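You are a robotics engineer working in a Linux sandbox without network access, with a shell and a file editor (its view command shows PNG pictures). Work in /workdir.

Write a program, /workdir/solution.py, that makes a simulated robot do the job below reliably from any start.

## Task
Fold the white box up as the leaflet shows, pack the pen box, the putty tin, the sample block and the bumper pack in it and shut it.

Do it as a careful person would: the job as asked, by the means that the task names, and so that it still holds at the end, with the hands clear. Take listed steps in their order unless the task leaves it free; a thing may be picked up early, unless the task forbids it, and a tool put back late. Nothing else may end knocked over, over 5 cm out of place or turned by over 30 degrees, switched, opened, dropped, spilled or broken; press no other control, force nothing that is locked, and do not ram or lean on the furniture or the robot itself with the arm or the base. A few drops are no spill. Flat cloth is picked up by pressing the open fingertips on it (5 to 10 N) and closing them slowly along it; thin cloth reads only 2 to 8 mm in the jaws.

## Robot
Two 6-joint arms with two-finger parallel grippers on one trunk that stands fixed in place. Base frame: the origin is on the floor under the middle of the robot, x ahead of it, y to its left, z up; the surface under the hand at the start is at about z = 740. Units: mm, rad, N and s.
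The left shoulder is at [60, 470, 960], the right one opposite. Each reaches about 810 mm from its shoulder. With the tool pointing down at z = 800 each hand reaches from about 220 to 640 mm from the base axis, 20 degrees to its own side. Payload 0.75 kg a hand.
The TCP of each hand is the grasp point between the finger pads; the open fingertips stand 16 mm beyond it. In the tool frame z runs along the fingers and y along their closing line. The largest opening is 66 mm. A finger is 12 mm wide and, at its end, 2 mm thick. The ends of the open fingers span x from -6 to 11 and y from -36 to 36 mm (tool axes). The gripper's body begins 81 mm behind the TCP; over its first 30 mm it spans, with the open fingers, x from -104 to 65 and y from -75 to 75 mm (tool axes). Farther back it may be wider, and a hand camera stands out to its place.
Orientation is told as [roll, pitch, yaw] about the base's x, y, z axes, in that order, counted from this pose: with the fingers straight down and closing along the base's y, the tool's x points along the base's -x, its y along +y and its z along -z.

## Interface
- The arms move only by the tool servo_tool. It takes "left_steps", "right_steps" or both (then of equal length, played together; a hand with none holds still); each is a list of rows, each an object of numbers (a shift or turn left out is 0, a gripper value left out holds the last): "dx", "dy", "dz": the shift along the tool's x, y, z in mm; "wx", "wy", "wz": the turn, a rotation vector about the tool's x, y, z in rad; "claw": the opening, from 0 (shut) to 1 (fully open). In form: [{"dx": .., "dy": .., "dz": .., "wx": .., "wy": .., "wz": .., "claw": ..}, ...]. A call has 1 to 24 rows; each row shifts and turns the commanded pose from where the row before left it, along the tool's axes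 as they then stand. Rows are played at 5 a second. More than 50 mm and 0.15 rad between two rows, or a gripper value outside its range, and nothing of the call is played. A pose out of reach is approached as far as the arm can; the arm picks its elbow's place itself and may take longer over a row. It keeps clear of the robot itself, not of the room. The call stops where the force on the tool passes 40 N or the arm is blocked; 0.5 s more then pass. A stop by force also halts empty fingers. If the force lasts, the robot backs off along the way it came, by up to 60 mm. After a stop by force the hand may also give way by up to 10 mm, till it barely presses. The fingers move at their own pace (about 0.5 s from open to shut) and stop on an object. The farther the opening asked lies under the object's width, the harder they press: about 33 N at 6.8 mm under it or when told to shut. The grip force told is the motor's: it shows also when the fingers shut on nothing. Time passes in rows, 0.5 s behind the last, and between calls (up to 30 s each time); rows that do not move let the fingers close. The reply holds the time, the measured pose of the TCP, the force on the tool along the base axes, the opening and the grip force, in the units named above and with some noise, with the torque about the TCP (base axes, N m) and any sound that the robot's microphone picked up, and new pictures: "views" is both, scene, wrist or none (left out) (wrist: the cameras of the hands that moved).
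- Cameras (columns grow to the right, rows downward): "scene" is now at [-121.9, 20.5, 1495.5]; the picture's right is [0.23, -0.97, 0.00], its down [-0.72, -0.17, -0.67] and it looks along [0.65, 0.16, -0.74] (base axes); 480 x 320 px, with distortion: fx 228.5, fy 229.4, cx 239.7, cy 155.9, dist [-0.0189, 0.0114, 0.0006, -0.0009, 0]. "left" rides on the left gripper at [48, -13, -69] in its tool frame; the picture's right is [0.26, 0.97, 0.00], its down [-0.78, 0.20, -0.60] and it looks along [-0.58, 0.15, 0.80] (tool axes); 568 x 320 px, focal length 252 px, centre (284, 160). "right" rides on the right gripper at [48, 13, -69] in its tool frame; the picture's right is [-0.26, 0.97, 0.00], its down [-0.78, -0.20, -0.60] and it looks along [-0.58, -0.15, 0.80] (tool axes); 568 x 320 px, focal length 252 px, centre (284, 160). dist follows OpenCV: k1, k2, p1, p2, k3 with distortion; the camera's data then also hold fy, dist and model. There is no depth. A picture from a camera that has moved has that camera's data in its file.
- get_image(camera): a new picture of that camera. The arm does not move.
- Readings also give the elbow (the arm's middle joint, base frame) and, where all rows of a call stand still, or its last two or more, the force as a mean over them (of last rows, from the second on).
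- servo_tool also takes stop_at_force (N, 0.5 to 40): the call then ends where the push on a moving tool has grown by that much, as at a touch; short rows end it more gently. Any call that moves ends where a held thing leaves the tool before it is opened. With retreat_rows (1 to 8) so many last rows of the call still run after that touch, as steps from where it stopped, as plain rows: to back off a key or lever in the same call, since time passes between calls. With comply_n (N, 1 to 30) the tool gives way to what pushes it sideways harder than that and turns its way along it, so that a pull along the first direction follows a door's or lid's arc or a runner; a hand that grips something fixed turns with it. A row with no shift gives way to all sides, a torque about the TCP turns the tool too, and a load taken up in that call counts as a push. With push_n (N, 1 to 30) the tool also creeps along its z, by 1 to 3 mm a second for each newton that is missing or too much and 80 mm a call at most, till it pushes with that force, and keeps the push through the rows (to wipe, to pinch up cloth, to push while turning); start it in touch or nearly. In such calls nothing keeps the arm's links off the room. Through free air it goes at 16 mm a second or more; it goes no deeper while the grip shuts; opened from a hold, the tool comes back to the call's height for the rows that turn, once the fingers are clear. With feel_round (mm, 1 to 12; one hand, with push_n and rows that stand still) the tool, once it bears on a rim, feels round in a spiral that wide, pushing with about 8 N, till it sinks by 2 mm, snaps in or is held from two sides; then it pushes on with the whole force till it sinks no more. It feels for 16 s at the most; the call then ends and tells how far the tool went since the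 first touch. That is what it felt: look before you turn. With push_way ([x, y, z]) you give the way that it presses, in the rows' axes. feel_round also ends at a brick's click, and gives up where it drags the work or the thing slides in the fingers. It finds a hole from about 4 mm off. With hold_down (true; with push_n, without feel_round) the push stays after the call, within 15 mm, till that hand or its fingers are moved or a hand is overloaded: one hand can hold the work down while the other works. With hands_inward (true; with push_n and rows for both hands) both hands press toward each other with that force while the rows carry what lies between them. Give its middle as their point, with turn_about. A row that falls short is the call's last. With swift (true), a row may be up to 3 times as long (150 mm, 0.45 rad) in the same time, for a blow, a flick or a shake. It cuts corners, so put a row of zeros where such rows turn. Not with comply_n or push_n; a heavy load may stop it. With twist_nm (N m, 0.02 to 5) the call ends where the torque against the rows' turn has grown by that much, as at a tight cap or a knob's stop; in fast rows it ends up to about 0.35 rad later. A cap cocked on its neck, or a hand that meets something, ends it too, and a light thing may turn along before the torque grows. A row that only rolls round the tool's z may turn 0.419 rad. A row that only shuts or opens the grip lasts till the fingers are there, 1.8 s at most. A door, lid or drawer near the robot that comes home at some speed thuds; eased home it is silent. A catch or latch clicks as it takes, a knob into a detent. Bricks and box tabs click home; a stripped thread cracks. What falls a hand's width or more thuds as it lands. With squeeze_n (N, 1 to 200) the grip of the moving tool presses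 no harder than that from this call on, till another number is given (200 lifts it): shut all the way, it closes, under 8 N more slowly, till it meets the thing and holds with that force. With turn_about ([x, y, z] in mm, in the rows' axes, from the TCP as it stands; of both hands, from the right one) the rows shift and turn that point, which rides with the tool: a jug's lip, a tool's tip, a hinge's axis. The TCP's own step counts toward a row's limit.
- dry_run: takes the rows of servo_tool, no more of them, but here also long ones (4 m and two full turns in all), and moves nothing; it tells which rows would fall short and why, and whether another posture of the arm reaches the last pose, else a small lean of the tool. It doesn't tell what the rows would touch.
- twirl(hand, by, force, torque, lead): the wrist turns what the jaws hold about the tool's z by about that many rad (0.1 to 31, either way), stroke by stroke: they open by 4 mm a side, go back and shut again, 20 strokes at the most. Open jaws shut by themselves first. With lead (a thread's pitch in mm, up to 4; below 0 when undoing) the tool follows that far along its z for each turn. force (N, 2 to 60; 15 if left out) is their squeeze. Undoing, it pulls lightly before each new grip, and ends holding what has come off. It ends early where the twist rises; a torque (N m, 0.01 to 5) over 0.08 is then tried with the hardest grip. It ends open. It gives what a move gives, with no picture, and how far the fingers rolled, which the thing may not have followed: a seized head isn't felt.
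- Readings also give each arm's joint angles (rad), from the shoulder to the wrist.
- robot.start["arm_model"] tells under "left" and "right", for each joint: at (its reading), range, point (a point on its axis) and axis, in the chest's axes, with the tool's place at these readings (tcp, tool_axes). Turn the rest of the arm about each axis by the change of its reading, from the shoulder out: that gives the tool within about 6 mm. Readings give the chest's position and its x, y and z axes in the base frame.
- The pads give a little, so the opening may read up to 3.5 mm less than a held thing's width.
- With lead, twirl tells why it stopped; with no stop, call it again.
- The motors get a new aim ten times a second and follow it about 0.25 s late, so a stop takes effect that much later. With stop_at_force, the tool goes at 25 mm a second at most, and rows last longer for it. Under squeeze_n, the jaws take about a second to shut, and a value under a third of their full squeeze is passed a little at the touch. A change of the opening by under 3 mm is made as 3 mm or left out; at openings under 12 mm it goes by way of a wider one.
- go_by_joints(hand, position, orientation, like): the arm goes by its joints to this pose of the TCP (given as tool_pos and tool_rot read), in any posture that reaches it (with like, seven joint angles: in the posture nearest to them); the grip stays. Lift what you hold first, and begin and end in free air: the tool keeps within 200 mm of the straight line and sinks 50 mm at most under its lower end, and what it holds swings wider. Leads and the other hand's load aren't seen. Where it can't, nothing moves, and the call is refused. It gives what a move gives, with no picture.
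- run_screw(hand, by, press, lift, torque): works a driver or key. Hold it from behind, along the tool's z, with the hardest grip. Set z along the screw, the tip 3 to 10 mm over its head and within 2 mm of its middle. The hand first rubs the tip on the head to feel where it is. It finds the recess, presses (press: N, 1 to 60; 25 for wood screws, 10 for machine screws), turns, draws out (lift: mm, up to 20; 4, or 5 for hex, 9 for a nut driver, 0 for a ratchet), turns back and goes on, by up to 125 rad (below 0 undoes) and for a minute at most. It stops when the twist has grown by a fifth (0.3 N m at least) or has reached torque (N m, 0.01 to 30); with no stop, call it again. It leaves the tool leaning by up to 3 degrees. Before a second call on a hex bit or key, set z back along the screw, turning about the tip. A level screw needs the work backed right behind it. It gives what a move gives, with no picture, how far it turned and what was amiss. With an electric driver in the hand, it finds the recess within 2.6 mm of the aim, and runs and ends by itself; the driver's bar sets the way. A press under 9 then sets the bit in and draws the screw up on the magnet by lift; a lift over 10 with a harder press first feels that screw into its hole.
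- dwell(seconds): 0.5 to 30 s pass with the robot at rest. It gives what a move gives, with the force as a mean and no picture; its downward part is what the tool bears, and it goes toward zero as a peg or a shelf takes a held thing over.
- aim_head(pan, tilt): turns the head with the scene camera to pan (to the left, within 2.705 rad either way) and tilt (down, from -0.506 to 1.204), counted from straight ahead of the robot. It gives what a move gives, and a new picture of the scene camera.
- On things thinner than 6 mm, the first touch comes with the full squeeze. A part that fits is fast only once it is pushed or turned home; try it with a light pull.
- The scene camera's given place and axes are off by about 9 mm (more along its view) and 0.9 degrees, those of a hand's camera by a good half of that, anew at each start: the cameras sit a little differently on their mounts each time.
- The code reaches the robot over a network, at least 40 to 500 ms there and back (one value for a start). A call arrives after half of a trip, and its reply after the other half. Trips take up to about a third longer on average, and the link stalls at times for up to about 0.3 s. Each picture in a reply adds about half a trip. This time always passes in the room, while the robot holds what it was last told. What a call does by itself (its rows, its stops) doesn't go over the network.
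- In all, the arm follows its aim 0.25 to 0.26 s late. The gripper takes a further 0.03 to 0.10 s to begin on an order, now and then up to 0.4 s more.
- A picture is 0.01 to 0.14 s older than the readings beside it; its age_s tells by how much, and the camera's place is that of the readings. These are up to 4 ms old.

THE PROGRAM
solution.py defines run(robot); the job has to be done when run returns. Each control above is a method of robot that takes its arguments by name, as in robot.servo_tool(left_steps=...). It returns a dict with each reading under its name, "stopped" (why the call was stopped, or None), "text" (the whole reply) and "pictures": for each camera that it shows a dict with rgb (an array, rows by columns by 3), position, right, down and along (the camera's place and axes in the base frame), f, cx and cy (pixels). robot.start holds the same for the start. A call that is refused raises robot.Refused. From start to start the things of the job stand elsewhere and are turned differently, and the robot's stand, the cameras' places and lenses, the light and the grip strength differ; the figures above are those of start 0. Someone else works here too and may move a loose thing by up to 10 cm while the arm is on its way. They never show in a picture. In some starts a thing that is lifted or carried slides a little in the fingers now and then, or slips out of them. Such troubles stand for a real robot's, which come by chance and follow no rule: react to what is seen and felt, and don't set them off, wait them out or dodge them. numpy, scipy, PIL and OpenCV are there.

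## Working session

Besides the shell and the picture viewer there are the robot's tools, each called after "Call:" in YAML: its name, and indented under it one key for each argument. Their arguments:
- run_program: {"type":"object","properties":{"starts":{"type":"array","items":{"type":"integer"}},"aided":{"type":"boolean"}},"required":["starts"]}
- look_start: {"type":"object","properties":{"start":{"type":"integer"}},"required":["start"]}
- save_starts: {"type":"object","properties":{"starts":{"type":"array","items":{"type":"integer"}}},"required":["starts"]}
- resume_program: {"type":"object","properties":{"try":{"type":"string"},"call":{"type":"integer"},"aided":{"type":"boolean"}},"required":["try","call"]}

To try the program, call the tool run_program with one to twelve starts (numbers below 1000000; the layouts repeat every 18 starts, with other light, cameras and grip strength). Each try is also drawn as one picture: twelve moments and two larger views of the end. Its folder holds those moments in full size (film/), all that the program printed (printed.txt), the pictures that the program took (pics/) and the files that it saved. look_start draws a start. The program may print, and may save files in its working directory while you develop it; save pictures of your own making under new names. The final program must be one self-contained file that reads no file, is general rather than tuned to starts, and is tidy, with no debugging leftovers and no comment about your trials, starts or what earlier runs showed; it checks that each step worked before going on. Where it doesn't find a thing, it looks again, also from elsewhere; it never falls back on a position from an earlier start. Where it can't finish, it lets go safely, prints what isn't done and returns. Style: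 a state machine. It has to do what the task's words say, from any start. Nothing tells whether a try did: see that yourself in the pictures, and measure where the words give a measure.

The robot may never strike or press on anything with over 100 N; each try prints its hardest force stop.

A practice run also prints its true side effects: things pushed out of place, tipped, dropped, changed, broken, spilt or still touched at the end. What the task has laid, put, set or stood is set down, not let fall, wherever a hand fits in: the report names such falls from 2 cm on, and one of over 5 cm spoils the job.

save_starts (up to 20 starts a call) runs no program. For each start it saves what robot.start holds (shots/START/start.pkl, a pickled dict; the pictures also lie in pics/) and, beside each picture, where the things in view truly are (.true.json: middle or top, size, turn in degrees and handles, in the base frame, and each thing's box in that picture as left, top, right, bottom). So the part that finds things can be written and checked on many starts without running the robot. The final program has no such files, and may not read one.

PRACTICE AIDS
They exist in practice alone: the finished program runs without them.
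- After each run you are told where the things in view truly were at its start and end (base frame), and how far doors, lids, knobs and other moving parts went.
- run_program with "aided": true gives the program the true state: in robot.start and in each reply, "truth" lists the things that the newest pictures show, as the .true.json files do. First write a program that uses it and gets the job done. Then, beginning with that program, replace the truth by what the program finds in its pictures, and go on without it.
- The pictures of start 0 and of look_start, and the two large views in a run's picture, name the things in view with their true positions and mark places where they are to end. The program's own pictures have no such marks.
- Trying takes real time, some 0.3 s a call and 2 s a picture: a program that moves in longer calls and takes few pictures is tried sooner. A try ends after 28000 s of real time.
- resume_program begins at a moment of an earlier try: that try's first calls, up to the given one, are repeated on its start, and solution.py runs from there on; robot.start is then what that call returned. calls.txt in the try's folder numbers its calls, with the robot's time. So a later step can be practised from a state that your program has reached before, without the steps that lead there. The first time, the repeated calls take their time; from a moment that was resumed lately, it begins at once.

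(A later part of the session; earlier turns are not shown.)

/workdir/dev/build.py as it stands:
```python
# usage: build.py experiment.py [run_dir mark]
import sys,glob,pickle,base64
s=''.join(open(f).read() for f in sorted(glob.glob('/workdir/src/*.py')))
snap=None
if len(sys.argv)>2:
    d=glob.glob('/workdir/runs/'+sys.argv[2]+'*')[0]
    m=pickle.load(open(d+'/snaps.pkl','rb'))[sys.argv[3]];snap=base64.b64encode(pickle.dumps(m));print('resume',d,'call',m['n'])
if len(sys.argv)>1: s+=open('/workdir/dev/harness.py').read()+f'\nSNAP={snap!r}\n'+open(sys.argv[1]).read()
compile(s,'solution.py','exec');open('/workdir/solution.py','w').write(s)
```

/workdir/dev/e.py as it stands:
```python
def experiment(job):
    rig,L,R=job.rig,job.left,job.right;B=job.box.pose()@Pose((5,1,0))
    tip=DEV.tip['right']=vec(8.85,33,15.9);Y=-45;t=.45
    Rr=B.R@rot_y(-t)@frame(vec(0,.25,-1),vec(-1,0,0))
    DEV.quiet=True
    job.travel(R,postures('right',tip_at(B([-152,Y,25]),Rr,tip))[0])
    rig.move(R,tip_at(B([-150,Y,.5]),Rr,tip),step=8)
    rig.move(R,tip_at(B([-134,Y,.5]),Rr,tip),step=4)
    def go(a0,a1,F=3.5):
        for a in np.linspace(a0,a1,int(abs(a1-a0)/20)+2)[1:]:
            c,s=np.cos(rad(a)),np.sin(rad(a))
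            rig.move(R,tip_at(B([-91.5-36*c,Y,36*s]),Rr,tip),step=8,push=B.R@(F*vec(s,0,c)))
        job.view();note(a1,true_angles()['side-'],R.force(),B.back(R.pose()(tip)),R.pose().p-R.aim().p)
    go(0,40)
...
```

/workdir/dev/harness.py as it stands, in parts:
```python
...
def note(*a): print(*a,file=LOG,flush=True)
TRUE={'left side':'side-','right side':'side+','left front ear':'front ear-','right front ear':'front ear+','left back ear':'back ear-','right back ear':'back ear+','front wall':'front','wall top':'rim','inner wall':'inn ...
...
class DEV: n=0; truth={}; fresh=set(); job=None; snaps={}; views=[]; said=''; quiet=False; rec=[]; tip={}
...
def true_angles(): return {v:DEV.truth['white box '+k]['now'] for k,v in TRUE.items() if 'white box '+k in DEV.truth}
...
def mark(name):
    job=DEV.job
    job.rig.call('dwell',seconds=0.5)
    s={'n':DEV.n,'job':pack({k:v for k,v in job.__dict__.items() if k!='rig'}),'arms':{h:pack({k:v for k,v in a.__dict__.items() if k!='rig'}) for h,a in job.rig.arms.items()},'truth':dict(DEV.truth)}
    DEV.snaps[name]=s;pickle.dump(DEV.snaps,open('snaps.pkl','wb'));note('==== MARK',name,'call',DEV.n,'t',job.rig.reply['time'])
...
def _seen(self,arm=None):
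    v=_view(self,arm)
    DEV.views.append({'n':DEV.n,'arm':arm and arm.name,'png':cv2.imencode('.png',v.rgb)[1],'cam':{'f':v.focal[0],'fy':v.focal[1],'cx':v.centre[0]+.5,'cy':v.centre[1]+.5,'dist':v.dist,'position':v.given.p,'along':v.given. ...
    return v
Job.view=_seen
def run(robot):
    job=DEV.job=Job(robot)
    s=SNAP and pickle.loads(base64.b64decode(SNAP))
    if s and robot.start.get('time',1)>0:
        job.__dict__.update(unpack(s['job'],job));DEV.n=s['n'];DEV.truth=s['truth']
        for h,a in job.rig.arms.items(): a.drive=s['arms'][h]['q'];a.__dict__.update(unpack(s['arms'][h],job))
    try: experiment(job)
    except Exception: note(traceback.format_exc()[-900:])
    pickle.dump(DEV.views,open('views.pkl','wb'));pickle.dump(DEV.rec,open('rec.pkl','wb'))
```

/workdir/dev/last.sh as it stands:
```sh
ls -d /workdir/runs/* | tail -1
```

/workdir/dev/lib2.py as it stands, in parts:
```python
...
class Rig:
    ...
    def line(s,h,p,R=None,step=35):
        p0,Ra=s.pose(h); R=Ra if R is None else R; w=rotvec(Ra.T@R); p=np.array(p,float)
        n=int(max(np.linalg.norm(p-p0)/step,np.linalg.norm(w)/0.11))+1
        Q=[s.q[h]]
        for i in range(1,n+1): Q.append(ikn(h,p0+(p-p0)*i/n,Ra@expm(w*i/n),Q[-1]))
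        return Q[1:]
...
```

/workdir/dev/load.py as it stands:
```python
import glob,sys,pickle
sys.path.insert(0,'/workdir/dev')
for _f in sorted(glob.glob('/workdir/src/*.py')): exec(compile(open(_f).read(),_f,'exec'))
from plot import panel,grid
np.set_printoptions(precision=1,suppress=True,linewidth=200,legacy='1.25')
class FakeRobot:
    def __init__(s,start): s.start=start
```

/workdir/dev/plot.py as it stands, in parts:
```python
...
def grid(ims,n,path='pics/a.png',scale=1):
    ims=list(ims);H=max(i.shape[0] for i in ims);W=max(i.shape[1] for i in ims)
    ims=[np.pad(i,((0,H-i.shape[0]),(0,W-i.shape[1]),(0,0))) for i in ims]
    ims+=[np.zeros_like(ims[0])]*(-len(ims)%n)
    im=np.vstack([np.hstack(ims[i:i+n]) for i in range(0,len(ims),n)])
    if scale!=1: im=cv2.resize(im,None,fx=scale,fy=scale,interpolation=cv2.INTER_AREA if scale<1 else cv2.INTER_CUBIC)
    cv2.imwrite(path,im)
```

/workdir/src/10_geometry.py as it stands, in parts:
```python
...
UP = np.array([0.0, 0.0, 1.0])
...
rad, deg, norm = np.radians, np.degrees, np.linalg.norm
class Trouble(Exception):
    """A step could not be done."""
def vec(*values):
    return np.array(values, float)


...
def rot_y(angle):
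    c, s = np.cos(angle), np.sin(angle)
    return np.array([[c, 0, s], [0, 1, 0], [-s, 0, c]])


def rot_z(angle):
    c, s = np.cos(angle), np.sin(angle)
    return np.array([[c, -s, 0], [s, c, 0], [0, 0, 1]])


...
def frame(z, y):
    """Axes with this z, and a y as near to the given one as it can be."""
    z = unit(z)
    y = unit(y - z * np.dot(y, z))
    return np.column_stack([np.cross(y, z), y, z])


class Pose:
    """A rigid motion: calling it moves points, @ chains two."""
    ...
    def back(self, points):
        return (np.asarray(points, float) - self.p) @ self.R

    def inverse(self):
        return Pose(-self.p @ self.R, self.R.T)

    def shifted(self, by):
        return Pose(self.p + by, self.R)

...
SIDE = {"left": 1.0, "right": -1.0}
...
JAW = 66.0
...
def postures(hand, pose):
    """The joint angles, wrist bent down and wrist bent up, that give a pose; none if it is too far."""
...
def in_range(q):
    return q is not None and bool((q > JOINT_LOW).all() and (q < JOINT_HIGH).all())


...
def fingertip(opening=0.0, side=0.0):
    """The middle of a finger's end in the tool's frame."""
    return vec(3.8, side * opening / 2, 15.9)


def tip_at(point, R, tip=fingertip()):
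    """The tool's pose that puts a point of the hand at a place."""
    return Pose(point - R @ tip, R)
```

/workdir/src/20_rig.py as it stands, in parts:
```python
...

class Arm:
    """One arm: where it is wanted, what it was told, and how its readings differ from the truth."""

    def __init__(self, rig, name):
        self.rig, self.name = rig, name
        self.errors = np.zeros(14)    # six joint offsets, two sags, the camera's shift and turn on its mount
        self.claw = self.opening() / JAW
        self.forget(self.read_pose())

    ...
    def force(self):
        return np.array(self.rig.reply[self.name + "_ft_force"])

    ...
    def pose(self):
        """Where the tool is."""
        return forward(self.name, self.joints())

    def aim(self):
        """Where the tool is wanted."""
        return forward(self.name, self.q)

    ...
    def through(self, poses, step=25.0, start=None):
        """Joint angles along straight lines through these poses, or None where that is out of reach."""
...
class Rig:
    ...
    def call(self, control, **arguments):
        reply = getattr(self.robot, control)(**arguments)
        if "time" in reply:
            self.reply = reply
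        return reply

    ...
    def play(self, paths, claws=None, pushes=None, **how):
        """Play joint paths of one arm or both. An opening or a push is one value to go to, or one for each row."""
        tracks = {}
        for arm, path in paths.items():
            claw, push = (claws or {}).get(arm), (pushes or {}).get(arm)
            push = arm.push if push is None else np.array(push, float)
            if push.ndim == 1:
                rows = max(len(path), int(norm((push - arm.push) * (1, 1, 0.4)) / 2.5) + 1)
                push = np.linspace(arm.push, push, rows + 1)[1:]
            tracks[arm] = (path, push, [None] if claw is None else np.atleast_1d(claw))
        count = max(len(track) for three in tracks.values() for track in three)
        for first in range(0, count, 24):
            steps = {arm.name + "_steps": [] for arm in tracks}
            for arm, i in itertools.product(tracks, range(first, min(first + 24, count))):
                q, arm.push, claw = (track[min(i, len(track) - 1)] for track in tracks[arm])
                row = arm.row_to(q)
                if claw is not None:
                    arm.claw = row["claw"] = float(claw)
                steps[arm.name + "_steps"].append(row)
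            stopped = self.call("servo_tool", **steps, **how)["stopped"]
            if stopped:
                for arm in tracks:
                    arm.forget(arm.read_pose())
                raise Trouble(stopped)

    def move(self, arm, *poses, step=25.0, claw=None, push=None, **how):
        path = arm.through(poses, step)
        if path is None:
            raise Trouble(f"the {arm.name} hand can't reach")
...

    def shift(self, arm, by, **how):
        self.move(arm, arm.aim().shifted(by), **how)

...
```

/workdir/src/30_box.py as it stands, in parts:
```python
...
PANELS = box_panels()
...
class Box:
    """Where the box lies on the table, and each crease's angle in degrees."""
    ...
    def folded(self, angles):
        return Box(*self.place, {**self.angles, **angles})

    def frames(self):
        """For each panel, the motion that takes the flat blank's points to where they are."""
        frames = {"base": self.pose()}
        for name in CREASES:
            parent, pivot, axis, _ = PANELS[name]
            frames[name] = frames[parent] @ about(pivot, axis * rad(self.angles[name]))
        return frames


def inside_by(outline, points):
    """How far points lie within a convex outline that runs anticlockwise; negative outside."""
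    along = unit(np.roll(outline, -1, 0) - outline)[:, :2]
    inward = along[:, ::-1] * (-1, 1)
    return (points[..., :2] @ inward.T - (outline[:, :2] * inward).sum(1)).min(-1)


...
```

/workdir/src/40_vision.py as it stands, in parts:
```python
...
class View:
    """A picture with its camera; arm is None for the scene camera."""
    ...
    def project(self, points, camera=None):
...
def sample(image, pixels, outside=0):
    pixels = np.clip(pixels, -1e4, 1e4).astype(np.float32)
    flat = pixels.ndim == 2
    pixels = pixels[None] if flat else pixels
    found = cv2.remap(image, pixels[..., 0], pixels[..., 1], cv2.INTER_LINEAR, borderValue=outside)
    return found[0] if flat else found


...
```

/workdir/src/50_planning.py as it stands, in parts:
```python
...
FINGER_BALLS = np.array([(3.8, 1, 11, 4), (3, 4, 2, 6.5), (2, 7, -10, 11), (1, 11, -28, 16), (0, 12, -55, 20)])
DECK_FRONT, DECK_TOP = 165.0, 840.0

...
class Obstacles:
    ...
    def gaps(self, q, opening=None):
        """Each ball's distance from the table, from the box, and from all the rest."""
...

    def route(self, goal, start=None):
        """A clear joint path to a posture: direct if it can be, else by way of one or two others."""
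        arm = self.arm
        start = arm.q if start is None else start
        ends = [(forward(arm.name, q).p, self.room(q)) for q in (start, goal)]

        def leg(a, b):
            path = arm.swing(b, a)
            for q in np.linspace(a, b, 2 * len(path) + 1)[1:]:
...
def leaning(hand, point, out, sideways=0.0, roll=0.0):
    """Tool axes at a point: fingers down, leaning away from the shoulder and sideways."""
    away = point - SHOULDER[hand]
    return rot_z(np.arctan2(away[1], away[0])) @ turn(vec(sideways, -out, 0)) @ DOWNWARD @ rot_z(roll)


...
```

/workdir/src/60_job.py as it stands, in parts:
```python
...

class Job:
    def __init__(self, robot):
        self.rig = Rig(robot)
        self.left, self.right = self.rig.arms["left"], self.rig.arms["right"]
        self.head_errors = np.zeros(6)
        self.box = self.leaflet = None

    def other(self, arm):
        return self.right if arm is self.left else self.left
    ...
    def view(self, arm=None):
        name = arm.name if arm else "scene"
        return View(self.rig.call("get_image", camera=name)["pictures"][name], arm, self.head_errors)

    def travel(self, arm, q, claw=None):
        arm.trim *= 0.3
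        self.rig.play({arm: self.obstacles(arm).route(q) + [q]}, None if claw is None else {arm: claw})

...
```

Call:
resume_program:
  try: "023_start3"
  call: 62
  aided: true

```text
start 3: the program ran to its end; ended at 268 s after 79 calls; force stops 1, the hardest at 40 N; side effects: kit box left side is still touched; picture: runs/025_start3/film.png
truly, at the start (base frame, mm): white box middle [463.0, -21.0, 741.0], turned 3.0 degrees; pen box middle [423.0, 545.0, 750.0], turned 126.0 degrees; white box inside top [463.0, -20.0, 743.0], turned 3.0 degrees; putty tin middle [298.0, 387.0, 750.0], turned 30.0 degrees; sample block middle [692.0, -318.0, 749.0], turned 151.0 degrees; bumper pack middle [443.0, -331.0, 750.0], turned -142.0 degrees; white box left front ear middle [354.0, -150.0, 741.0], turned to -0.0 degrees (shut 90.0, open 0.0); white box left side middle [347.0, -28.0, 741.0], turned to 0.0 degrees (shut 90.0, open 0.0); white box front wall middle [470.0, -142.0, 741.0], turned to -0.0 degrees (shut 90.0, open 0.0); white box wall top middle [471.0, -170.0, 741.0], turned to -0.0 degrees (shut 90.0, open 0.0); white box inner wall middle [473.0, -198.0, 741.0], turned to 0.0 degrees (shut 90.0, open 0.0); white box left lid wing middle [343.0, 213.0, 741.0], turned to 0.0 degrees (shut 90.0, open 0.0); white box left back ear middle [340.0, 93.0, 741.0], turned to 0.0 degrees (shut 90.0, open 0.0); white box lid middle [449.0, 216.0, 741.0], turned to 0.0 degrees (shut 90.0, open 0.0); white box back wall middle [456.0, 100.0, 741.0], turned to -0.0 degrees (shut 90.0, open 0.0); white box right front ear middle [586.0, -137.0, 741.0], turned to -0.0 degrees (shut 90.0, open 0.0)
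truly, at the end (base frame, mm): white box middle [472.0, -10.0, 741.0], turned 6.0 degrees; pen box middle [423.0, 545.0, 750.0], turned 126.0 degrees; white box inside top [472.0, -8.0, 743.0], turned 6.0 degrees; putty tin middle [298.0, 387.0, 750.0], turned 30.0 degrees; sample block middle [692.0, -318.0, 749.0], turned 151.0 degrees; bumper pack middle [443.0, -331.0, 750.0], turned -142.0 degrees; white box left side middle [401.0, -17.0, 755.0], turned to 147.1 degrees (shut 90.0, open 0.0); white box left front ear middle [407.0, -137.0, 766.0], turned to -28.0 degrees (shut 90.0, open 0.0); white box front wall middle [485.0, -131.0, 742.0], turned to 0.1 degrees (shut 90.0, open 0.0); white box back wall middle [459.0, 111.0, 741.0], turned to 0.0 degrees (shut 90.0, open 0.0); white box wall top middle [488.0, -158.0, 742.0], turned to -0.0 degrees (shut 90.0, open 0.0); white box left back ear middle [382.0, 98.0, 766.0], turned to -28.4 degrees (shut 90.0, open 0.0); white box right side middle [587.0, 3.0, 742.0], turned to 0.0 degrees (shut 90.0, open 0.0); white box inner wall middle [491.0, -185.0, 742.0], turned to -0.0 degrees (shut 90.0, open 0.0); white box right back ear middle [574.0, 123.0, 742.0], turned to 0.0 degrees (shut 90.0, open 0.0); white box right front ear middle [600.0, -119.0, 742.0], turned to 0.0 degrees (shut 90.0, open 0.0)
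truly, parts that move: white box left front ear turns from 90 (shut) to 0 (open) degrees: -0 at the start, -28.9 to -0 on the way, -28 at the end; white box left side turns from 90 (shut) to 0 (open) degrees: 0 at the start, 0 to 147.2 on the way, 147.1 at the end; white box front wall turns from 90 (shut) to 0 (open) degrees: -0 at the start, -0 to 0.1 on the way, 0.1 at the end; white box wall top turns from 90 (shut) to 0 (open) degrees: -0 at the start, -0 to -0 on the way, -0 at the end; white box inner wall turns from 90 (shut) to 0 (open) degrees: 0 at the start, 0 to 0 on the way, -0 at the end; white box left lid wing turns from 90 (shut) to 0 (open) degrees: 0 at the start, 0 to 0 on the way, 0 at the end; white box left back ear turns from 90 (shut) to 0 (open) degrees: 0 at the start, -29.1 to 0 on the way, -28.4 at the end; white box lid turns from 90 (shut) to 0 (open) degrees: 0 at the start, 0 to 0 on the way, -0 at the end
```

```bash
cd /workdir; cat $(dev/last.sh)/log.txt
```

```text
85 80.6 [-8.7 -2.4  2.3] [-97.6 -44.1  35.5] [-2.8  0.6 -0.5]
20 40.3 [1.4 1.3 1.5] [-125.7  -44.8   12.5] [-0.3 -0.   0.2]
85 86.2 [-7.3 -3.9  1.7] [-93.9 -47.9  34.7] [ 1.  -3.1 -1.2]
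91.9
20 53.2 [0.1 0.6 2. ] [-124.6  -44.1   12.5] [0.7 0.9 0.2]
120 120.4 [-10.2  -6.6   7.4] [-73.  -47.8  31.5] [ 0.9 -2.9  0.2]
30 63.9 [0.  0.3 1.6] [-122.2  -44.6   17.7] [ 0.5  0.4 -0.3]
140 128.0 [-14.4 -11.7  17.6] [-66.  -45.   28.6] [-2.1 -0.1  5.5]
30 70.9 [0.5 1.4 1.7] [-123.2  -44.5   17.3] [-0.5  0.4 -0.7]
160 140.4 [-15.4 -16.9  26.1] [-57.5 -47.5  24.7] [ 0.1 -2.3 12.6]
30 141.3 [-0.2  1.5  1.1] [-123.3  -44.5   17.9] [-0.5  0.4 -0.1]
141 R2 [-49.9 -51.5 19.6] e[ 0.8 -7.6 16.5] F[0 0 3] o65.8 g0 stopped in row 2 (right hand): the force on the tool passed its limit at 40 N (the readings are from after the stop); the commanded pose is now the measured one  [472 -10 741 y6 t0] s-=147 fe-=-29 be-=-29
Traceback (most recent call last):
  File "solution.py", line 870, in run
    try: experiment(job)
         ~~~~~~~~~~^^^^^
  File "solution.py", line 891, in experiment
    go(20,a);go(a,30,0)
    ~~^^^^^^
  File "solution.py", line 886, in go
    rig.move(R,tip_at(B([-91.5-36*c,Y,36*s]),Rr,tip),step=8,push=B.R@(F*vec(s,0,c)))
    ~~~~~~~~^^^^^^^^^^^^^^^^^^^^^^^^^^^^^^^^^^^^^^^^^^^^^^^^^^^^^^^^^^^^^^^^^^^^^^^^
  File "solution.py", line 304, in move
    self.play({arm: path or [arm.q]}, {arm: claw}, {arm: push}, **how)
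    ~~~~~~~~~^^^^^^^^^^^^^^^^^^^^^^^^^^^^^^^^^^^^^^^^^^^^^^^^^^^^^^^^^
  File "solution.py", line 298, in play
    raise Trouble(stopped)
<run_path>.Trouble: stopped in row 2 (right hand): the force on the tool passed its limit at 40 N (the readings are from after the stop); the commanded pose is now the measured one
```

```bash
cd /workdir
python3 - <<'E'
s=open('dev/e.py').read()
a=s.index("    go(0,85)")
s=s[:a]+'''    go(0,40)
    for hold in (5,15,30,60,120):
        note('hold',hold,rig.reply['time']);go(40,116,2.5)
        while hold>0: rig.call('dwell',seconds=min(hold,30));hold-=30
        job.view();note(true_angles()['side-'],R.force());go(116,40,0)
    for i in range(2): rig.call('dwell',seconds=30);job.view();note(true_angles()['side-'])
'''
open('dev/e.py','w').write(s)
E
python3 dev/build.py dev/e.py 023 held
```

```text
resume /workdir/runs/023_start3 call 62
```

Call:
resume_program:
  try: "023_start3"
  call: 62
  aided: true

```text
start 3: the program ran to its end; ended at 519 s after 75 calls; force stops 0; side effects: kit box is still touched; picture: runs/026_start3/film.png
truly, at the start (base frame, mm): white box middle [463.0, -21.0, 741.0], turned 3.0 degrees; pen box middle [423.0, 545.0, 750.0], turned 126.0 degrees; white box inside top [463.0, -20.0, 743.0], turned 3.0 degrees; putty tin middle [298.0, 387.0, 750.0], turned 30.0 degrees; sample block middle [692.0, -318.0, 749.0], turned 151.0 degrees; bumper pack middle [443.0, -331.0, 750.0], turned -142.0 degrees; white box left front ear middle [354.0, -150.0, 741.0], turned to -0.0 degrees (shut 90.0, open 0.0); white box left side middle [347.0, -28.0, 741.0], turned to 0.0 degrees (shut 90.0, open 0.0); white box front wall middle [470.0, -142.0, 741.0], turned to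 -0.0 degrees (shut 90.0, open 0.0); white box wall top middle [471.0, -170.0, 741.0], turned to -0.0 degrees (shut 90.0, open 0.0); white box inner wall middle [473.0, -198.0, 741.0], turned to 0.0 degrees (shut 90.0, open 0.0); white box left lid wing middle [343.0, 213.0, 741.0], turned to 0.0 degrees (shut 90.0, open 0.0); white box left back ear middle [340.0, 93.0, 741.0], turned to 0.0 degrees (shut 90.0, open 0.0); white box lid middle [449.0, 216.0, 741.0], turned to 0.0 degrees (shut 90.0, open 0.0); white box back wall middle [456.0, 100.0, 741.0], turned to -0.0 degrees (shut 90.0, open 0.0); white box right front ear middle [586.0, -137.0, 741.0], turned to -0.0 degrees (shut 90.0, open 0.0)
truly, at the end (base frame, mm): white box middle [469.0, -16.0, 741.0], turned 4.0 degrees; pen box middle [423.0, 545.0, 750.0], turned 126.0 degrees; white box inside top [469.0, -14.0, 743.0], turned 4.0 degrees; putty tin middle [298.0, 387.0, 750.0], turned 30.0 degrees; sample block middle [692.0, -318.0, 749.0], turned 151.0 degrees; bumper pack middle [443.0, -331.0, 750.0], turned -142.0 degrees; white box left side middle [370.0, -22.0, 765.0], turned to 71.3 degrees (shut 90.0, open 0.0); white box left front ear middle [378.0, -144.0, 765.0], turned to 0.0 degrees (shut 90.0, open 0.0); white box back wall middle [462.0, 105.0, 741.0], turned to 0.0 degrees (shut 90.0, open 0.0); white box right side middle [585.0, -9.0, 742.0], turned to 0.0 degrees (shut 90.0, open 0.0); white box left back ear middle [363.0, 98.0, 765.0], turned to 0.0 degrees (shut 90.0, open 0.0); white box front wall middle [477.0, -137.0, 742.0], turned to -0.0 degrees (shut 90.0, open 0.0); white box wall top middle [478.0, -165.0, 742.0], turned to -0.0 degrees (shut 90.0, open 0.0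); white box right back ear middle [578.0, 112.0, 742.0], turned to 0.0 degrees (shut 90.0, open 0.0); white box inner wall middle [480.0, -192.0, 742.0], turned to 0.0 degrees (shut 90.0, open 0.0); white box right front ear middle [593.0, -131.0, 742.0], turned to -0.0 degrees (shut 90.0, open 0.0)
truly, parts that move: white box left front ear turns from 90 (shut) to 0 (open) degrees: -0 at the start, -0 to -0 on the way, 0 at the end; white box left side turns from 90 (shut) to 0 (open) degrees: 0 at the start, 0 to 120.6 on the way, 71.3 at the end; white box front wall turns from 90 (shut) to 0 (open) degrees: -0 at the start, -0 to -0 on the way, -0 at the end; white box wall top turns from 90 (shut) to 0 (open) degrees: -0 at the start, -0 to -0 on the way, -0 at the end; white box inner wall turns from 90 (shut) to 0 (open) degrees: 0 at the start, 0 to 0 on the way, 0 at the end; white box left lid wing turns from 90 (shut) to 0 (open) degrees: 0 at the start, 0 to 0 on the way, 0 at the end; white box left back ear turns from 90 (shut) to 0 (open) degrees: 0 at the start, 0 to 0 on the way, 0 at the end; white box lid turns from 90 (shut) to 0 (open) degrees: 0 at the start, 0 to 0 on the way, 0 at the end
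```

```bash
cd /workdir; cat $(dev/last.sh)/log.txt
```

```text
40 39.2 [-7.5  0.2 -4.5] [-124.8  -43.7   20. ] [-5.6  1.4 -3.4]
hold 5 159.5
116 110.9 [-7.2 -2.8  2.9] [-79.6 -42.4  32.1] [-3.9  2.2 -0.3]
113.1 [-6.  -1.3  2. ]
40 65.3 [ 0.9 -0.4  1.8] [-119.2  -45.4   23.2] [-0.1 -0.3 -0. ]
hold 15 177.2
116 118.8 [-6.1 -4.1  3.2] [-74.3 -48.4  31.9] [ 1.8 -3.5 -0.6]
120.4 [-7.1 -4.3  4.6]
40 71.1 [0.5 0.6 0.8] [-118.9  -44.6   24. ] [0.2 0.5 0.8]
hold 30 204.7
116 119.5 [-6.  -3.7  2.9] [-73.5 -47.4  32.4] [ 2.6 -2.4 -0.1]
120.5 [-5.1 -2.7  4.6]
40 71.2 [0.3 0.6 1.7] [-118.7  -44.6   24. ] [0.4 0.3 0.9]
hold 60 247.4
116 120.5 [-5.5 -4.9  2.7] [-72.8 -47.9  31.7] [ 3.2 -3.  -0.7]
120.6 [-5.2 -3.2  5.2]
40 71.3 [-0.1  0.   1.4] [-118.2  -44.7   23.7] [0.8 0.4 0.6]
hold 120 320.7
116 118.6 [-6.2 -3.3  3.9] [-73.2 -48.4  32.6] [ 2.8 -3.5  0.2]
120.6 [-3.7 -1.   2.5]
40 71.3 [0.3 0.6 0.9] [-119.1  -45.2   23.5] [ 0.  -0.2  0.3]
71.3
71.3
```

```bash
cd /workdir; cat > dev/tops.py <<'E'
from load import *
ims=[]
for n in range(18):
    s=pickle.load(open(f'/workdir/shots/{n}/start.pkl','rb'));v=View(s['pictures']['scene'],None,np.zeros(6))
    x,y=np.meshgrid(np.arange(1000,0,-4.),np.arange(760,-760,-4.),indexing='ij')
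    im=sample(v.rgb,v.project(np.dstack([x,y,x*0+740])))[...,::-1].copy()
    for X in (200,400,600,800): cv2.line(im,(0,(1000-X)//4),(12,(1000-X)//4),(0,255,255));cv2.circle(im,(190,(1000-X)//4),2,(0,0,255),-1)
    cv2.putText(im,str(n),(15,20),0,.7,(0,255,255),2);ims.append(im)
grid(ims,4)
E
python3 dev/tops.py
```

```text
(no output)
```

View /workdir/pics/a.png

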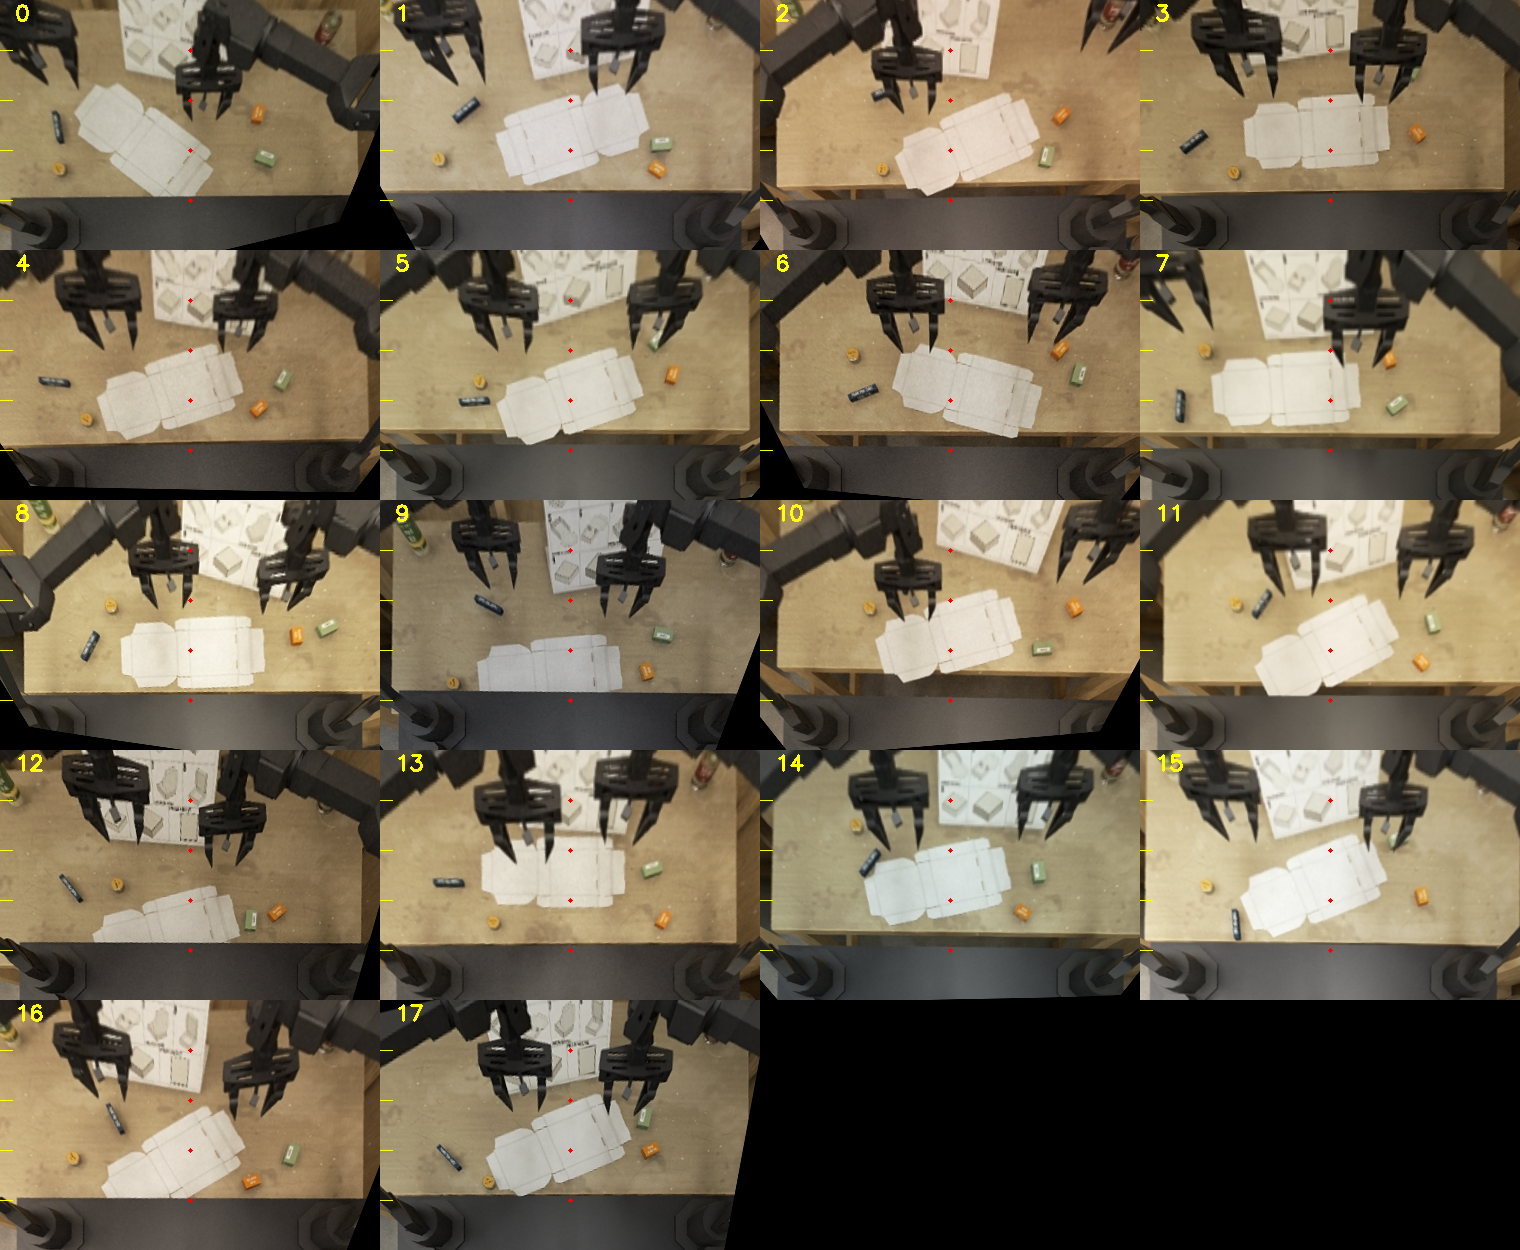

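```bash
cd /workdir
python3 - <<'E'
s=open('src/20_rig.py').read()
s=s.replace('''    def shift(self, arm''','''    def follow(self, arm, poses, pushes, step=8.0):
        """Move through poses with a push for each."""
        path, forces = [arm.q], [arm.push]
        for pose, push in zip(poses, pushes):
            leg = arm.through([pose], step, path[-1])
            if leg is None:
                raise Trouble(f"the {arm.name} hand can't reach")
            leg += [leg[-1]] * (rows_for(push - forces[-1]) - len(leg))
            path += leg
            forces += list(np.linspace(forces[-1], push, len(leg) + 1)[1:])
        self.play({arm: path[1:]}, pushes={arm: forces[1:]})

    def shift(self, arm''')
s=s.replace('''                rows = max(len(path), int(norm((push - arm.push) * (1, 1, 0.4)) / 2.5) + 1)
                push = np.linspace(arm.push, push, rows + 1)[1:]''','''                push = np.linspace(arm.push, push, max(len(path), rows_for(push - arm.push)) + 1)[1:]''')
s=s.replace('''class Arm:''','''def rows_for(change):
    """How many rows a change of push needs: the arms are soft, so the command has far to go."""
    return int(norm(change * (1, 1, 0.4)) / 2.5) + 1


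class Arm:''')
open('src/20_rig.py','w').write(s)
s=open('src/30_box.py').read()
s=s.replace('''        return frames


def inside_by''','''        return frames

    def crease(self, name):
        """Axes on a panel's crease: x toward its parent, y along the crease, z off the parent's inner face."""
        parent, pivot, axis, _ = PANELS[name]
        return self.frames()[parent] @ Pose(pivot, frame(UP, axis))


def inside_by''')
open('src/30_box.py','w').write(s)
s=open('src/50_planning.py').read()
s=s.replace('''    def route(self''','''    def ease(self, poses, opening):
        """How well the arm can pass through these poses: 1 with room to spare, under 0 not at all."""
        worst, before = 1.0, None
        for pose in poses:
            q = (postures(self.arm.name, pose) or [None])[0]
            if not in_range(q) or (before is not None and abs(q - before).max() > 1.5):
                return -9.0
            table, box, rest = self.gaps(q, opening)
            worst = min(worst, (q[2] - 0.4) / 0.35, (q[4] - 0.12) / 0.25, (2.97 - abs(q[5])) / 0.3,
                        table[FINGERS:].min() / 20, box[FINGERS:].min() / 12, rest.min() / 25)
            before = q
            if worst < 0:
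                break
        return worst

    def route(self''')
s=s.replace("DECK_FRONT, DECK_TOP","FINGERS = 2 * len(FINGER_BALLS)\nDECK_FRONT, DECK_TOP",1)
open('src/50_planning.py','w').write(s)
s=open('src/10_geometry.py').read()
s=s.replace('''def tip_at(''','''def low_corner(R, opening=0.0, side=0.0):
    """The corner of a finger's end that is lowest when the tool has these axes."""
    return fingertip(opening, side) - vec(5 * np.clip(10 * R[2, 0], -1, 1), 0, 0)


def tip_at(''')
open('src/10_geometry.py','w').write(s)
s=open('dev/harness.py').read()
s=s.replace("def run(robot):",'''def true_place():
    A=[];Bp=[]
    for k,v in TRUE.items():
        t=DEV.truth.get('white box '+k)
        if t and 'white box '+k in DEV.fresh:
            A.append(Box(0,0,0,true_angles()).crease(v).p[:2]);Bp.append(t['pivot'][:2])
    b=DEV.truth['white box'];c=np.array(b['centre'][:2])
    if len(A)<4: return vec(*c,rad(b['yaw']))
    A=np.array(A+[(0,0)]);Bp=np.array(Bp+[c]);a,b=A-A.mean(0),Bp-Bp.mean(0)
    yaw=np.arctan2((a[:,0]*b[:,1]-a[:,1]*b[:,0]).sum(),(a*b).sum())
    return vec(*(Bp.mean(0)-rot_z(yaw)[:2,:2]@A.mean(0)),yaw)
def true_locate(job):
    job.view();P=Box(*true_place()).pose()
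    if not hasattr(job,'gauge'): job.gauge=job.box.pose()@P.inverse()
    P=job.gauge@P;job.box=Box(*P.p[:2],np.arctan2(P.R[1,0],P.R[0,0]),true_angles())
def run(robot):''')
open('dev/harness.py','w').write(s)
E
cat > src/65_folds.py <<'E'

    # ------------------------------------------------------------ strokes

    def best(self, arm, stroke, options, opening=JAW):
        """The first of the options that lets the arm do a stroke with ease, else the easiest."""
        obstacles, best = self.obstacles(arm), (0.0, None)
        for option in options:
            ease = obstacles.ease(stroke(*option), opening)
            if ease > best[0]:
                best = (ease, option)
            if ease >= 1:
                break
        if best[1] is None:
            raise Trouble(f"the {arm.name} hand has no room")
        note("best", arm.name, round(best[0], 2), best[1])
        return best[1]

    def approach(self, arm, pose, claw, height=25.0):
        self.travel(arm, postures(arm.name, pose.shifted(height * UP))[0], claw)
        self.rig.move(arm, pose, step=8)

    def leave(self, arm, by=45 * UP):
        self.rig.follow(arm, [arm.aim(), arm.aim().shifted(by)], [0 * UP, 0 * UP], step=12)

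    def hold(self, arm, x, y, force=20.0):
        """Press the card to the table with both fingertips."""
        point = self.box.pose()((x, y, 1.5))

        def stroke(swing, lean):
            R = rot_z(rad(swing) * -SIDE[arm.name]) @ leaning(arm.name, point, rad(lean))
            return [tip_at(point + height * UP, R, low_corner(R)) for height in (0, 60)]

        option = self.best(arm, stroke, itertools.product((20, 35, 0, -20), (30, 38, 20, 45, 10)))
        self.approach(arm, stroke(*option)[0], 1.0, 60)
        self.rig.move(arm, push=-force * UP)

    def astride(self, name, lean, flip, tilt):
        """Tool axes with the jaws across a crease, leaning along it and tilted about it."""
        axes = frame(vec(0, np.sin(rad(lean)), -np.cos(rad(lean))), vec(-flip, 0, 0))
        return self.box.crease(name).R @ rot_y(rad(tilt)) @ axes

    def pinch_up(self, arm, name, width, places):
        """Raise a flat panel's edge: one finger presses by the crease, the other squeezes the edge and turns it up."""
        crease = self.box.crease(name)

        def stroke(along, lean, flip):
            def pose(tilt, opening):
                R = self.astride(name, lean, flip, tilt)
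                return tip_at(crease((57 - width, along, 1.5)), R, low_corner(R, opening, -flip))
            return [pose(-2.6, JAW), pose(-2.6, 57)] + [pose(tilt, 54 - tilt / 6) for tilt in (-1, 3, 9, 15, 21, 27, 33)]

        poses = stroke(*self.best(arm, stroke, itertools.product(places, LEANS, (1, -1))))
        self.approach(arm, poses[0], 1.0)
        self.rig.move(arm, push=-22 * UP)
        self.rig.move(arm, poses[1], claw=0.62, squeeze_n=15)
        self.rig.move(arm, *poses[2:], step=50)
        self.rig.move(arm, push=0 * UP)
        self.rig.shift(arm, crease.R @ (-4, 0, 14), claw=1.0, step=5)

    def hook_over(self, arm, name, width, places, peak, force):
        """Fold a panel whose edge stands off the table, with a finger behind it, and hold it till it has set."""
        crease, start = self.box.crease(name), self.box.angles[name]
        angles = rad(np.linspace(start, peak, 12))

        def stroke(tilt, along, lean, flip):
            R = self.astride(name, lean, flip, -tilt)
            pad = rad(85 - tilt)
            depth = min(width * np.sin(angles[0]) / np.sin(pad) - 2, 0.27 * width)
            tips = [rot_y(a) @ (-width, along, -1.5) + depth * rot_y(max(a, pad))[:, 0] for a in angles]
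            return [tip_at(crease(tip), R, low_corner(R, JAW, flip))
                    for tip in [tips[0] - (7 + depth * np.cos(pad), 0, 0)] + tips]

        poses = stroke(*self.best(arm, stroke, itertools.product((25, 15, 5, 0), places, LEANS, (1, -1))))
        pushes = [crease.R @ rot_y(a) @ (3.0 * max(np.cos(a), 0), 0, force) for a in angles]
        self.approach(arm, poses[0], 1.0, 15)
        self.rig.follow(arm, poses[1:], pushes)
        self.rig.call("dwell", seconds=7)
        self.rig.follow(arm, [poses[-3], poses[-6], poses[-6].shifted(crease.R @ (-8, 0, 30))], [0 * UP] * 3, step=12)

    def sweep(self, arm, name, spot, states, force, options):
        """Push a spot of a panel's outer face through these states of the box with the shut fingers."""
        frames = [state.frames()[name] for state in states]

        def stroke(*option):
            R = leaning(arm.name, frames[0](spot), *rad(option))
            return [tip_at(placing(spot), R) for placing in frames]

        poses = stroke(*self.best(arm, stroke, options, 0.0))
        self.approach(arm, poses[0], 0.0, 35)
        self.rig.follow(arm, poses[1:], [force * placing.R[:, 2] for placing in frames[1:]])
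        self.rig.call("dwell", seconds=6)
        return poses

    def fold_ear(self, arm, name):
        _, pivot, _, _ = PANELS[name]
        spot = vec(np.sign(pivot[0]) * 120, np.sign(pivot[1]) * 130, -6)
        states = [self.box.folded({name: angle}) for angle in np.linspace(-22, 145, 14)]
        poses = self.sweep(arm, name, spot, states, 1.0, itertools.product((0, 10, 20, 30), (0, -15, 15), (0,)))
        self.rig.follow(arm, [poses[-3], poses[-5], poses[-6].shifted(40 * UP)], [0 * UP] * 3, step=12)

    def slide(self, goal):
        """Slide the flat blank to a place with a hand pressed on each end."""
        spots = {self.front_arm: vec(0, -60, 1.5), self.lid_arm: vec(0, 220, 1.5)}
        count = int(max(norm(goal[:2] - self.box.place[:2]), 200 * abs(goal[2] - self.box.place[2])) / 6) + 2
        boxes = [Box(*place).pose() for place in np.linspace(self.box.place, goal, count)]
        paths, pushes = {}, {}
        for arm, spot in spots.items():
            def stroke(lean):
                R = leaning(arm.name, boxes[0](spot), rad(lean))
                return [tip_at(box(spot), R, low_corner(R)) for box in boxes]
            poses = stroke(*self.best(arm, stroke, [(10,), (20,), (30,), (0,), (40,)], 0.0))
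            self.approach(arm, poses[0], 0.0)
            self.rig.move(arm, push=-6 * UP)
            paths[arm] = arm.through(poses[1:])
        self.rig.play(paths)
        for arm in spots:
            self.leave(arm)
E
sed -i 's/^class Job:/LEANS = (20, -20, 28, -28, 10, -10, 36, -36, 43, -43)\n\n\nclass Job:/' src/60_job.py
cat > dev/e.py <<'E'
def experiment(job):
    rig,L,R=job.rig,job.left,job.right;job.front_arm,job.lid_arm=R,L
    true_locate(job)
    job.slide(vec(420,-50,0));true_locate(job);mark('placed')
    job.hold(L,0,55);true_locate(job)
    for n,s in (('side-',1),('side+',-1)):
        job.pinch_up(R,n,49.5,(-40*s,-60*s));true_locate(job)
        if job.box.angles[n]<4: return
        job.hook_over(R,n,49.5,(-40*s,-60*s),120,3.5);true_locate(job)
    mark('sides')
    for n in ('front ear-','front ear+'):
        job.fold_ear(R,n);true_locate(job);job.view(R)
    mark('ears')
    job.pinch_up(R,'inner',45.3,(0,));true_locate(job);job.view(R)
    mark('edge')
E
python3 dev/build.py dev/e.py 017 cal
```

```text
resume /workdir/runs/017_start3 call 43
```

Call:
resume_program:
  try: "017_start3"
  call: 43
  aided: true

```text
start 3: the program ran to its end; ended at 157 s after 22 calls; force stops 0; side effects: kit box is still touched; picture: runs/027_start3/film.png
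truly, at the start (base frame, mm): white box middle [463.0, -21.0, 741.0], turned 3.0 degrees; pen box middle [423.0, 545.0, 750.0], turned 126.0 degrees; white box inside top [463.0, -20.0, 743.0], turned 3.0 degrees; putty tin middle [298.0, 387.0, 750.0], turned 30.0 degrees; sample block middle [692.0, -318.0, 749.0], turned 151.0 degrees; bumper pack middle [443.0, -331.0, 750.0], turned -142.0 degrees; white box left front ear middle [354.0, -150.0, 741.0], turned to -0.0 degrees (shut 90.0, open 0.0); white box left side middle [347.0, -28.0, 741.0], turned to 0.0 degrees (shut 90.0, open 0.0); white box front wall middle [470.0, -142.0, 741.0], turned to -0.0 degrees (shut 90.0, open 0.0); white box wall top middle [471.0, -170.0, 741.0], turned to -0.0 degrees (shut 90.0, open 0.0); white box inner wall middle [473.0, -198.0, 741.0], turned to 0.0 degrees (shut 90.0, open 0.0); white box left lid wing middle [343.0, 213.0, 741.0], turned to 0.0 degrees (shut 90.0, open 0.0); white box left back ear middle [340.0, 93.0, 741.0], turned to 0.0 degrees (shut 90.0, open 0.0); white box lid middle [449.0, 216.0, 741.0], turned to 0.0 degrees (shut 90.0, open 0.0); white box back wall middle [456.0, 100.0, 741.0], turned to -0.0 degrees (shut 90.0, open 0.0); white box right front ear middle [586.0, -137.0, 741.0], turned to -0.0 degrees (shut 90.0, open 0.0)
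truly, at the end (base frame, mm): white box middle [441.0, -41.0, 741.0], turned 2.0 degrees; pen box middle [423.0, 545.0, 750.0], turned 126.0 degrees; white box inside top [441.0, -39.0, 743.0], turned 2.0 degrees; putty tin middle [298.0, 387.0, 750.0], turned 30.0 degrees; sample block middle [692.0, -318.0, 749.0], turned 151.0 degrees; bumper pack middle [443.0, -331.0, 750.0], turned -142.0 degrees; white box left side middle [325.0, -44.0, 747.0], turned to 13.5 degrees (shut 90.0, open 0.0); white box back wall middle [437.0, 81.0, 742.0], turned to 0.0 degrees (shut 90.0, open 0.0); white box left front ear middle [329.0, -166.0, 747.0], turned to 0.0 degrees (shut 90.0, open 0.0); white box front wall middle [444.0, -162.0, 742.0], turned to 0.0 degrees (shut 90.0, open 0.0); white box left back ear middle [322.0, 77.0, 747.0], turned to 0.0 degrees (shut 90.0, open 0.0); white box right side middle [557.0, -37.0, 742.0], turned to 0.0 degrees (shut 90.0, open 0.0); white box wall top middle [445.0, -190.0, 742.0], turned to -0.0 degrees (shut 90.0, open 0.0); white box inner wall middle [446.0, -217.0, 742.0], turned to -0.0 degrees (shut 90.0, open 0.0); white box lid middle [433.0, 197.0, 742.0], turned to -0.0 degrees (shut 90.0, open 0.0); white box left lid wing middle [327.0, 197.0, 742.0], turned to 0.0 degrees (shut 90.0, open 0.0)
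truly, parts that move: white box left front ear turns from 90 (shut) to 0 (open) degrees: -0 at the start, -0 to -0 on the way, 0 at the end; white box left side turns from 90 (shut) to 0 (open) degrees: 0 at the start, 0 to 34.4 on the way, 13.5 at the end; white box front wall turns from 90 (shut) to 0 (open) degrees: -0 at the start, -0 to -0 on the way, 0 at the end; white box wall top turns from 90 (shut) to 0 (open) degrees: -0 at the start, -0 to -0 on the way, -0 at the end; white box inner wall turns from 90 (shut) to 0 (open) degrees: 0 at the start, 0 to 0 on the way, -0 at the end; white box left lid wing turns from 90 (shut) to 0 (open) degrees: 0 at the start, 0 to 0 on the way, 0 at the end; white box left back ear turns from 90 (shut) to 0 (open) degrees: 0 at the start, 0 to 0 on the way, 0 at the end; white box lid turns from 90 (shut) to 0 (open) degrees: 0 at the start, 0 to 0 on the way, -0 at the end
```

```bash
cd /workdir; cat $(dev/last.sh)/log.txt
```

```text
44 get_image   [463 -21 741 y3 t0] 
best right 1.0 (10,)
45 R21 [ 3.1 -56.5 26.1] e[-0.6 0.3 -1.2] F[-4 -4 1] o0.0 g19   
46 R4 [ 2.7 -55.3 2.7] e[-1. 1.5 0.3] F[1 0 3] o0.0 g19   
47 R1 [ 3. -55. 2.8] e[-0.7 1.8 0.4] F[ 3 2 10] o0.0 g19   
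best left 1.0 (10,)
48 L16 [ 2.9 216. 27.5] e[-0.9 -0.9 0.1] F[-3 2 2] o0.0 g20   
49 L4 [ 2.1 216.7 2.1] e[-1.7 -0.2 -0.3] F[0 0 2] o0.0 g20   
50 L1 [ 2.1 216.7 1.6] e[-1.7 -0.2 -0.8] F[ 2 0 12] o0.0 g20   
51 L8 [-21. 195.2 2.1] e[ 1.7 4.8 -0.2] F[3 0 1] o0.0 g19 R8 [-38.2 -84.1 2.7] e[ 1. -1.3 0.3] F[5 3 2] o0.0 g19   [442 -40 742 y2 t0] 
52 R5 [-38.7 -83.3 46.3] e[ 0.5 -0.5 -1. ] F[ 0 0 -1] o0.0 g19   [441 -41 741 y2 t0] 
53 L5 [-24.3 189.4 47.1] e[-1.7 -1. -0.2] F[-1 0 -3] o0.0 g19   [441 -41 742 y2 t0] 
==== MARK placed call 55 t 134.1
best left 1.0 (35, 38)
56 L11 [ 0.1 51.9 64.6] e[-0. 0.9 0.1] F[-3 2 2] o66.0 g0   
57 L8 [-1.5 50.8 4.7] e[-1.7 -0.2 0.1] F[-3 3 4] o66.0 g0   [441 -41 741 y2 t0] 
58 L4 [-0.7 50.6 4.2] e[-0.9 -0.4 -0.4] F[ 4 -4 18] o65.8 g0   
best right 1.0 (-40, 20, -1)
60 R23 [-117.6 -34.6 26.6] e[-0.6 0.7 -0.1] F[ 2 3 -1] o65.8 g0   
61 R4 [-118.1 -36.1 2.6] e[-1.1 -0.8 0.9] F[-3 -4 5] o65.5 g0   
62 R4 [-117.9 -36. 2.2] e[-0.9 -0.7 0.5] F[ 4 2 22] o65.4 g0   
63 R1 [-113.4 -36.3 2.1] e[-0.8 -1. 0.1] F[-3 -2 23] o52.1 g14   [440 -41 741 y2 t0] 
64 R7 [-109.8 -34.3 17.1] e[-6.4 1. 0.9] F[-14 -12 32] o45.8 g14   [441 -41 741 y2 t0] s-=34
65 R4 [-101.2 -34.8 19.9] e[2.2 0.5 3.8] F[ 1 1 -1] o40.3 g0 stopped in row 4 (right hand): the held thing left the tool; the commanded pose is now the measured one  [441 -41 741 y2 t0] s-=14
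Traceback (most recent call last):
  File "solution.py", line 1047, in run
    try: experiment(job)
         ~~~~~~~~~~^^^^^
  File "solution.py", line 1058, in experiment
    job.pinch_up(R,n,49.5,(-40*s,-60*s));true_locate(job)
    ~~~~~~~~~~~~^^^^^^^^^^^^^^^^^^^^^^^^
  File "solution.py", line 903, in pinch_up
    self.rig.move(arm, push=0 * UP)
    ~~~~~~~~~~~~~^^^^^^^^^^^^^^^^^^
  File "solution.py", line 313, in move
    self.play({arm: path or [arm.q]}, {arm: claw}, {arm: push}, **how)
    ~~~~~~~~~^^^^^^^^^^^^^^^^^^^^^^^^^^^^^^^^^^^^^^^^^^^^^^^^^^^^^^^^^
  File "solution.py", line 307, in play
    raise Trouble(stopped)
<run_path>.Trouble: stopped in row 4 (right hand): the held thing left the tool; the commanded pose is now the measured one
```

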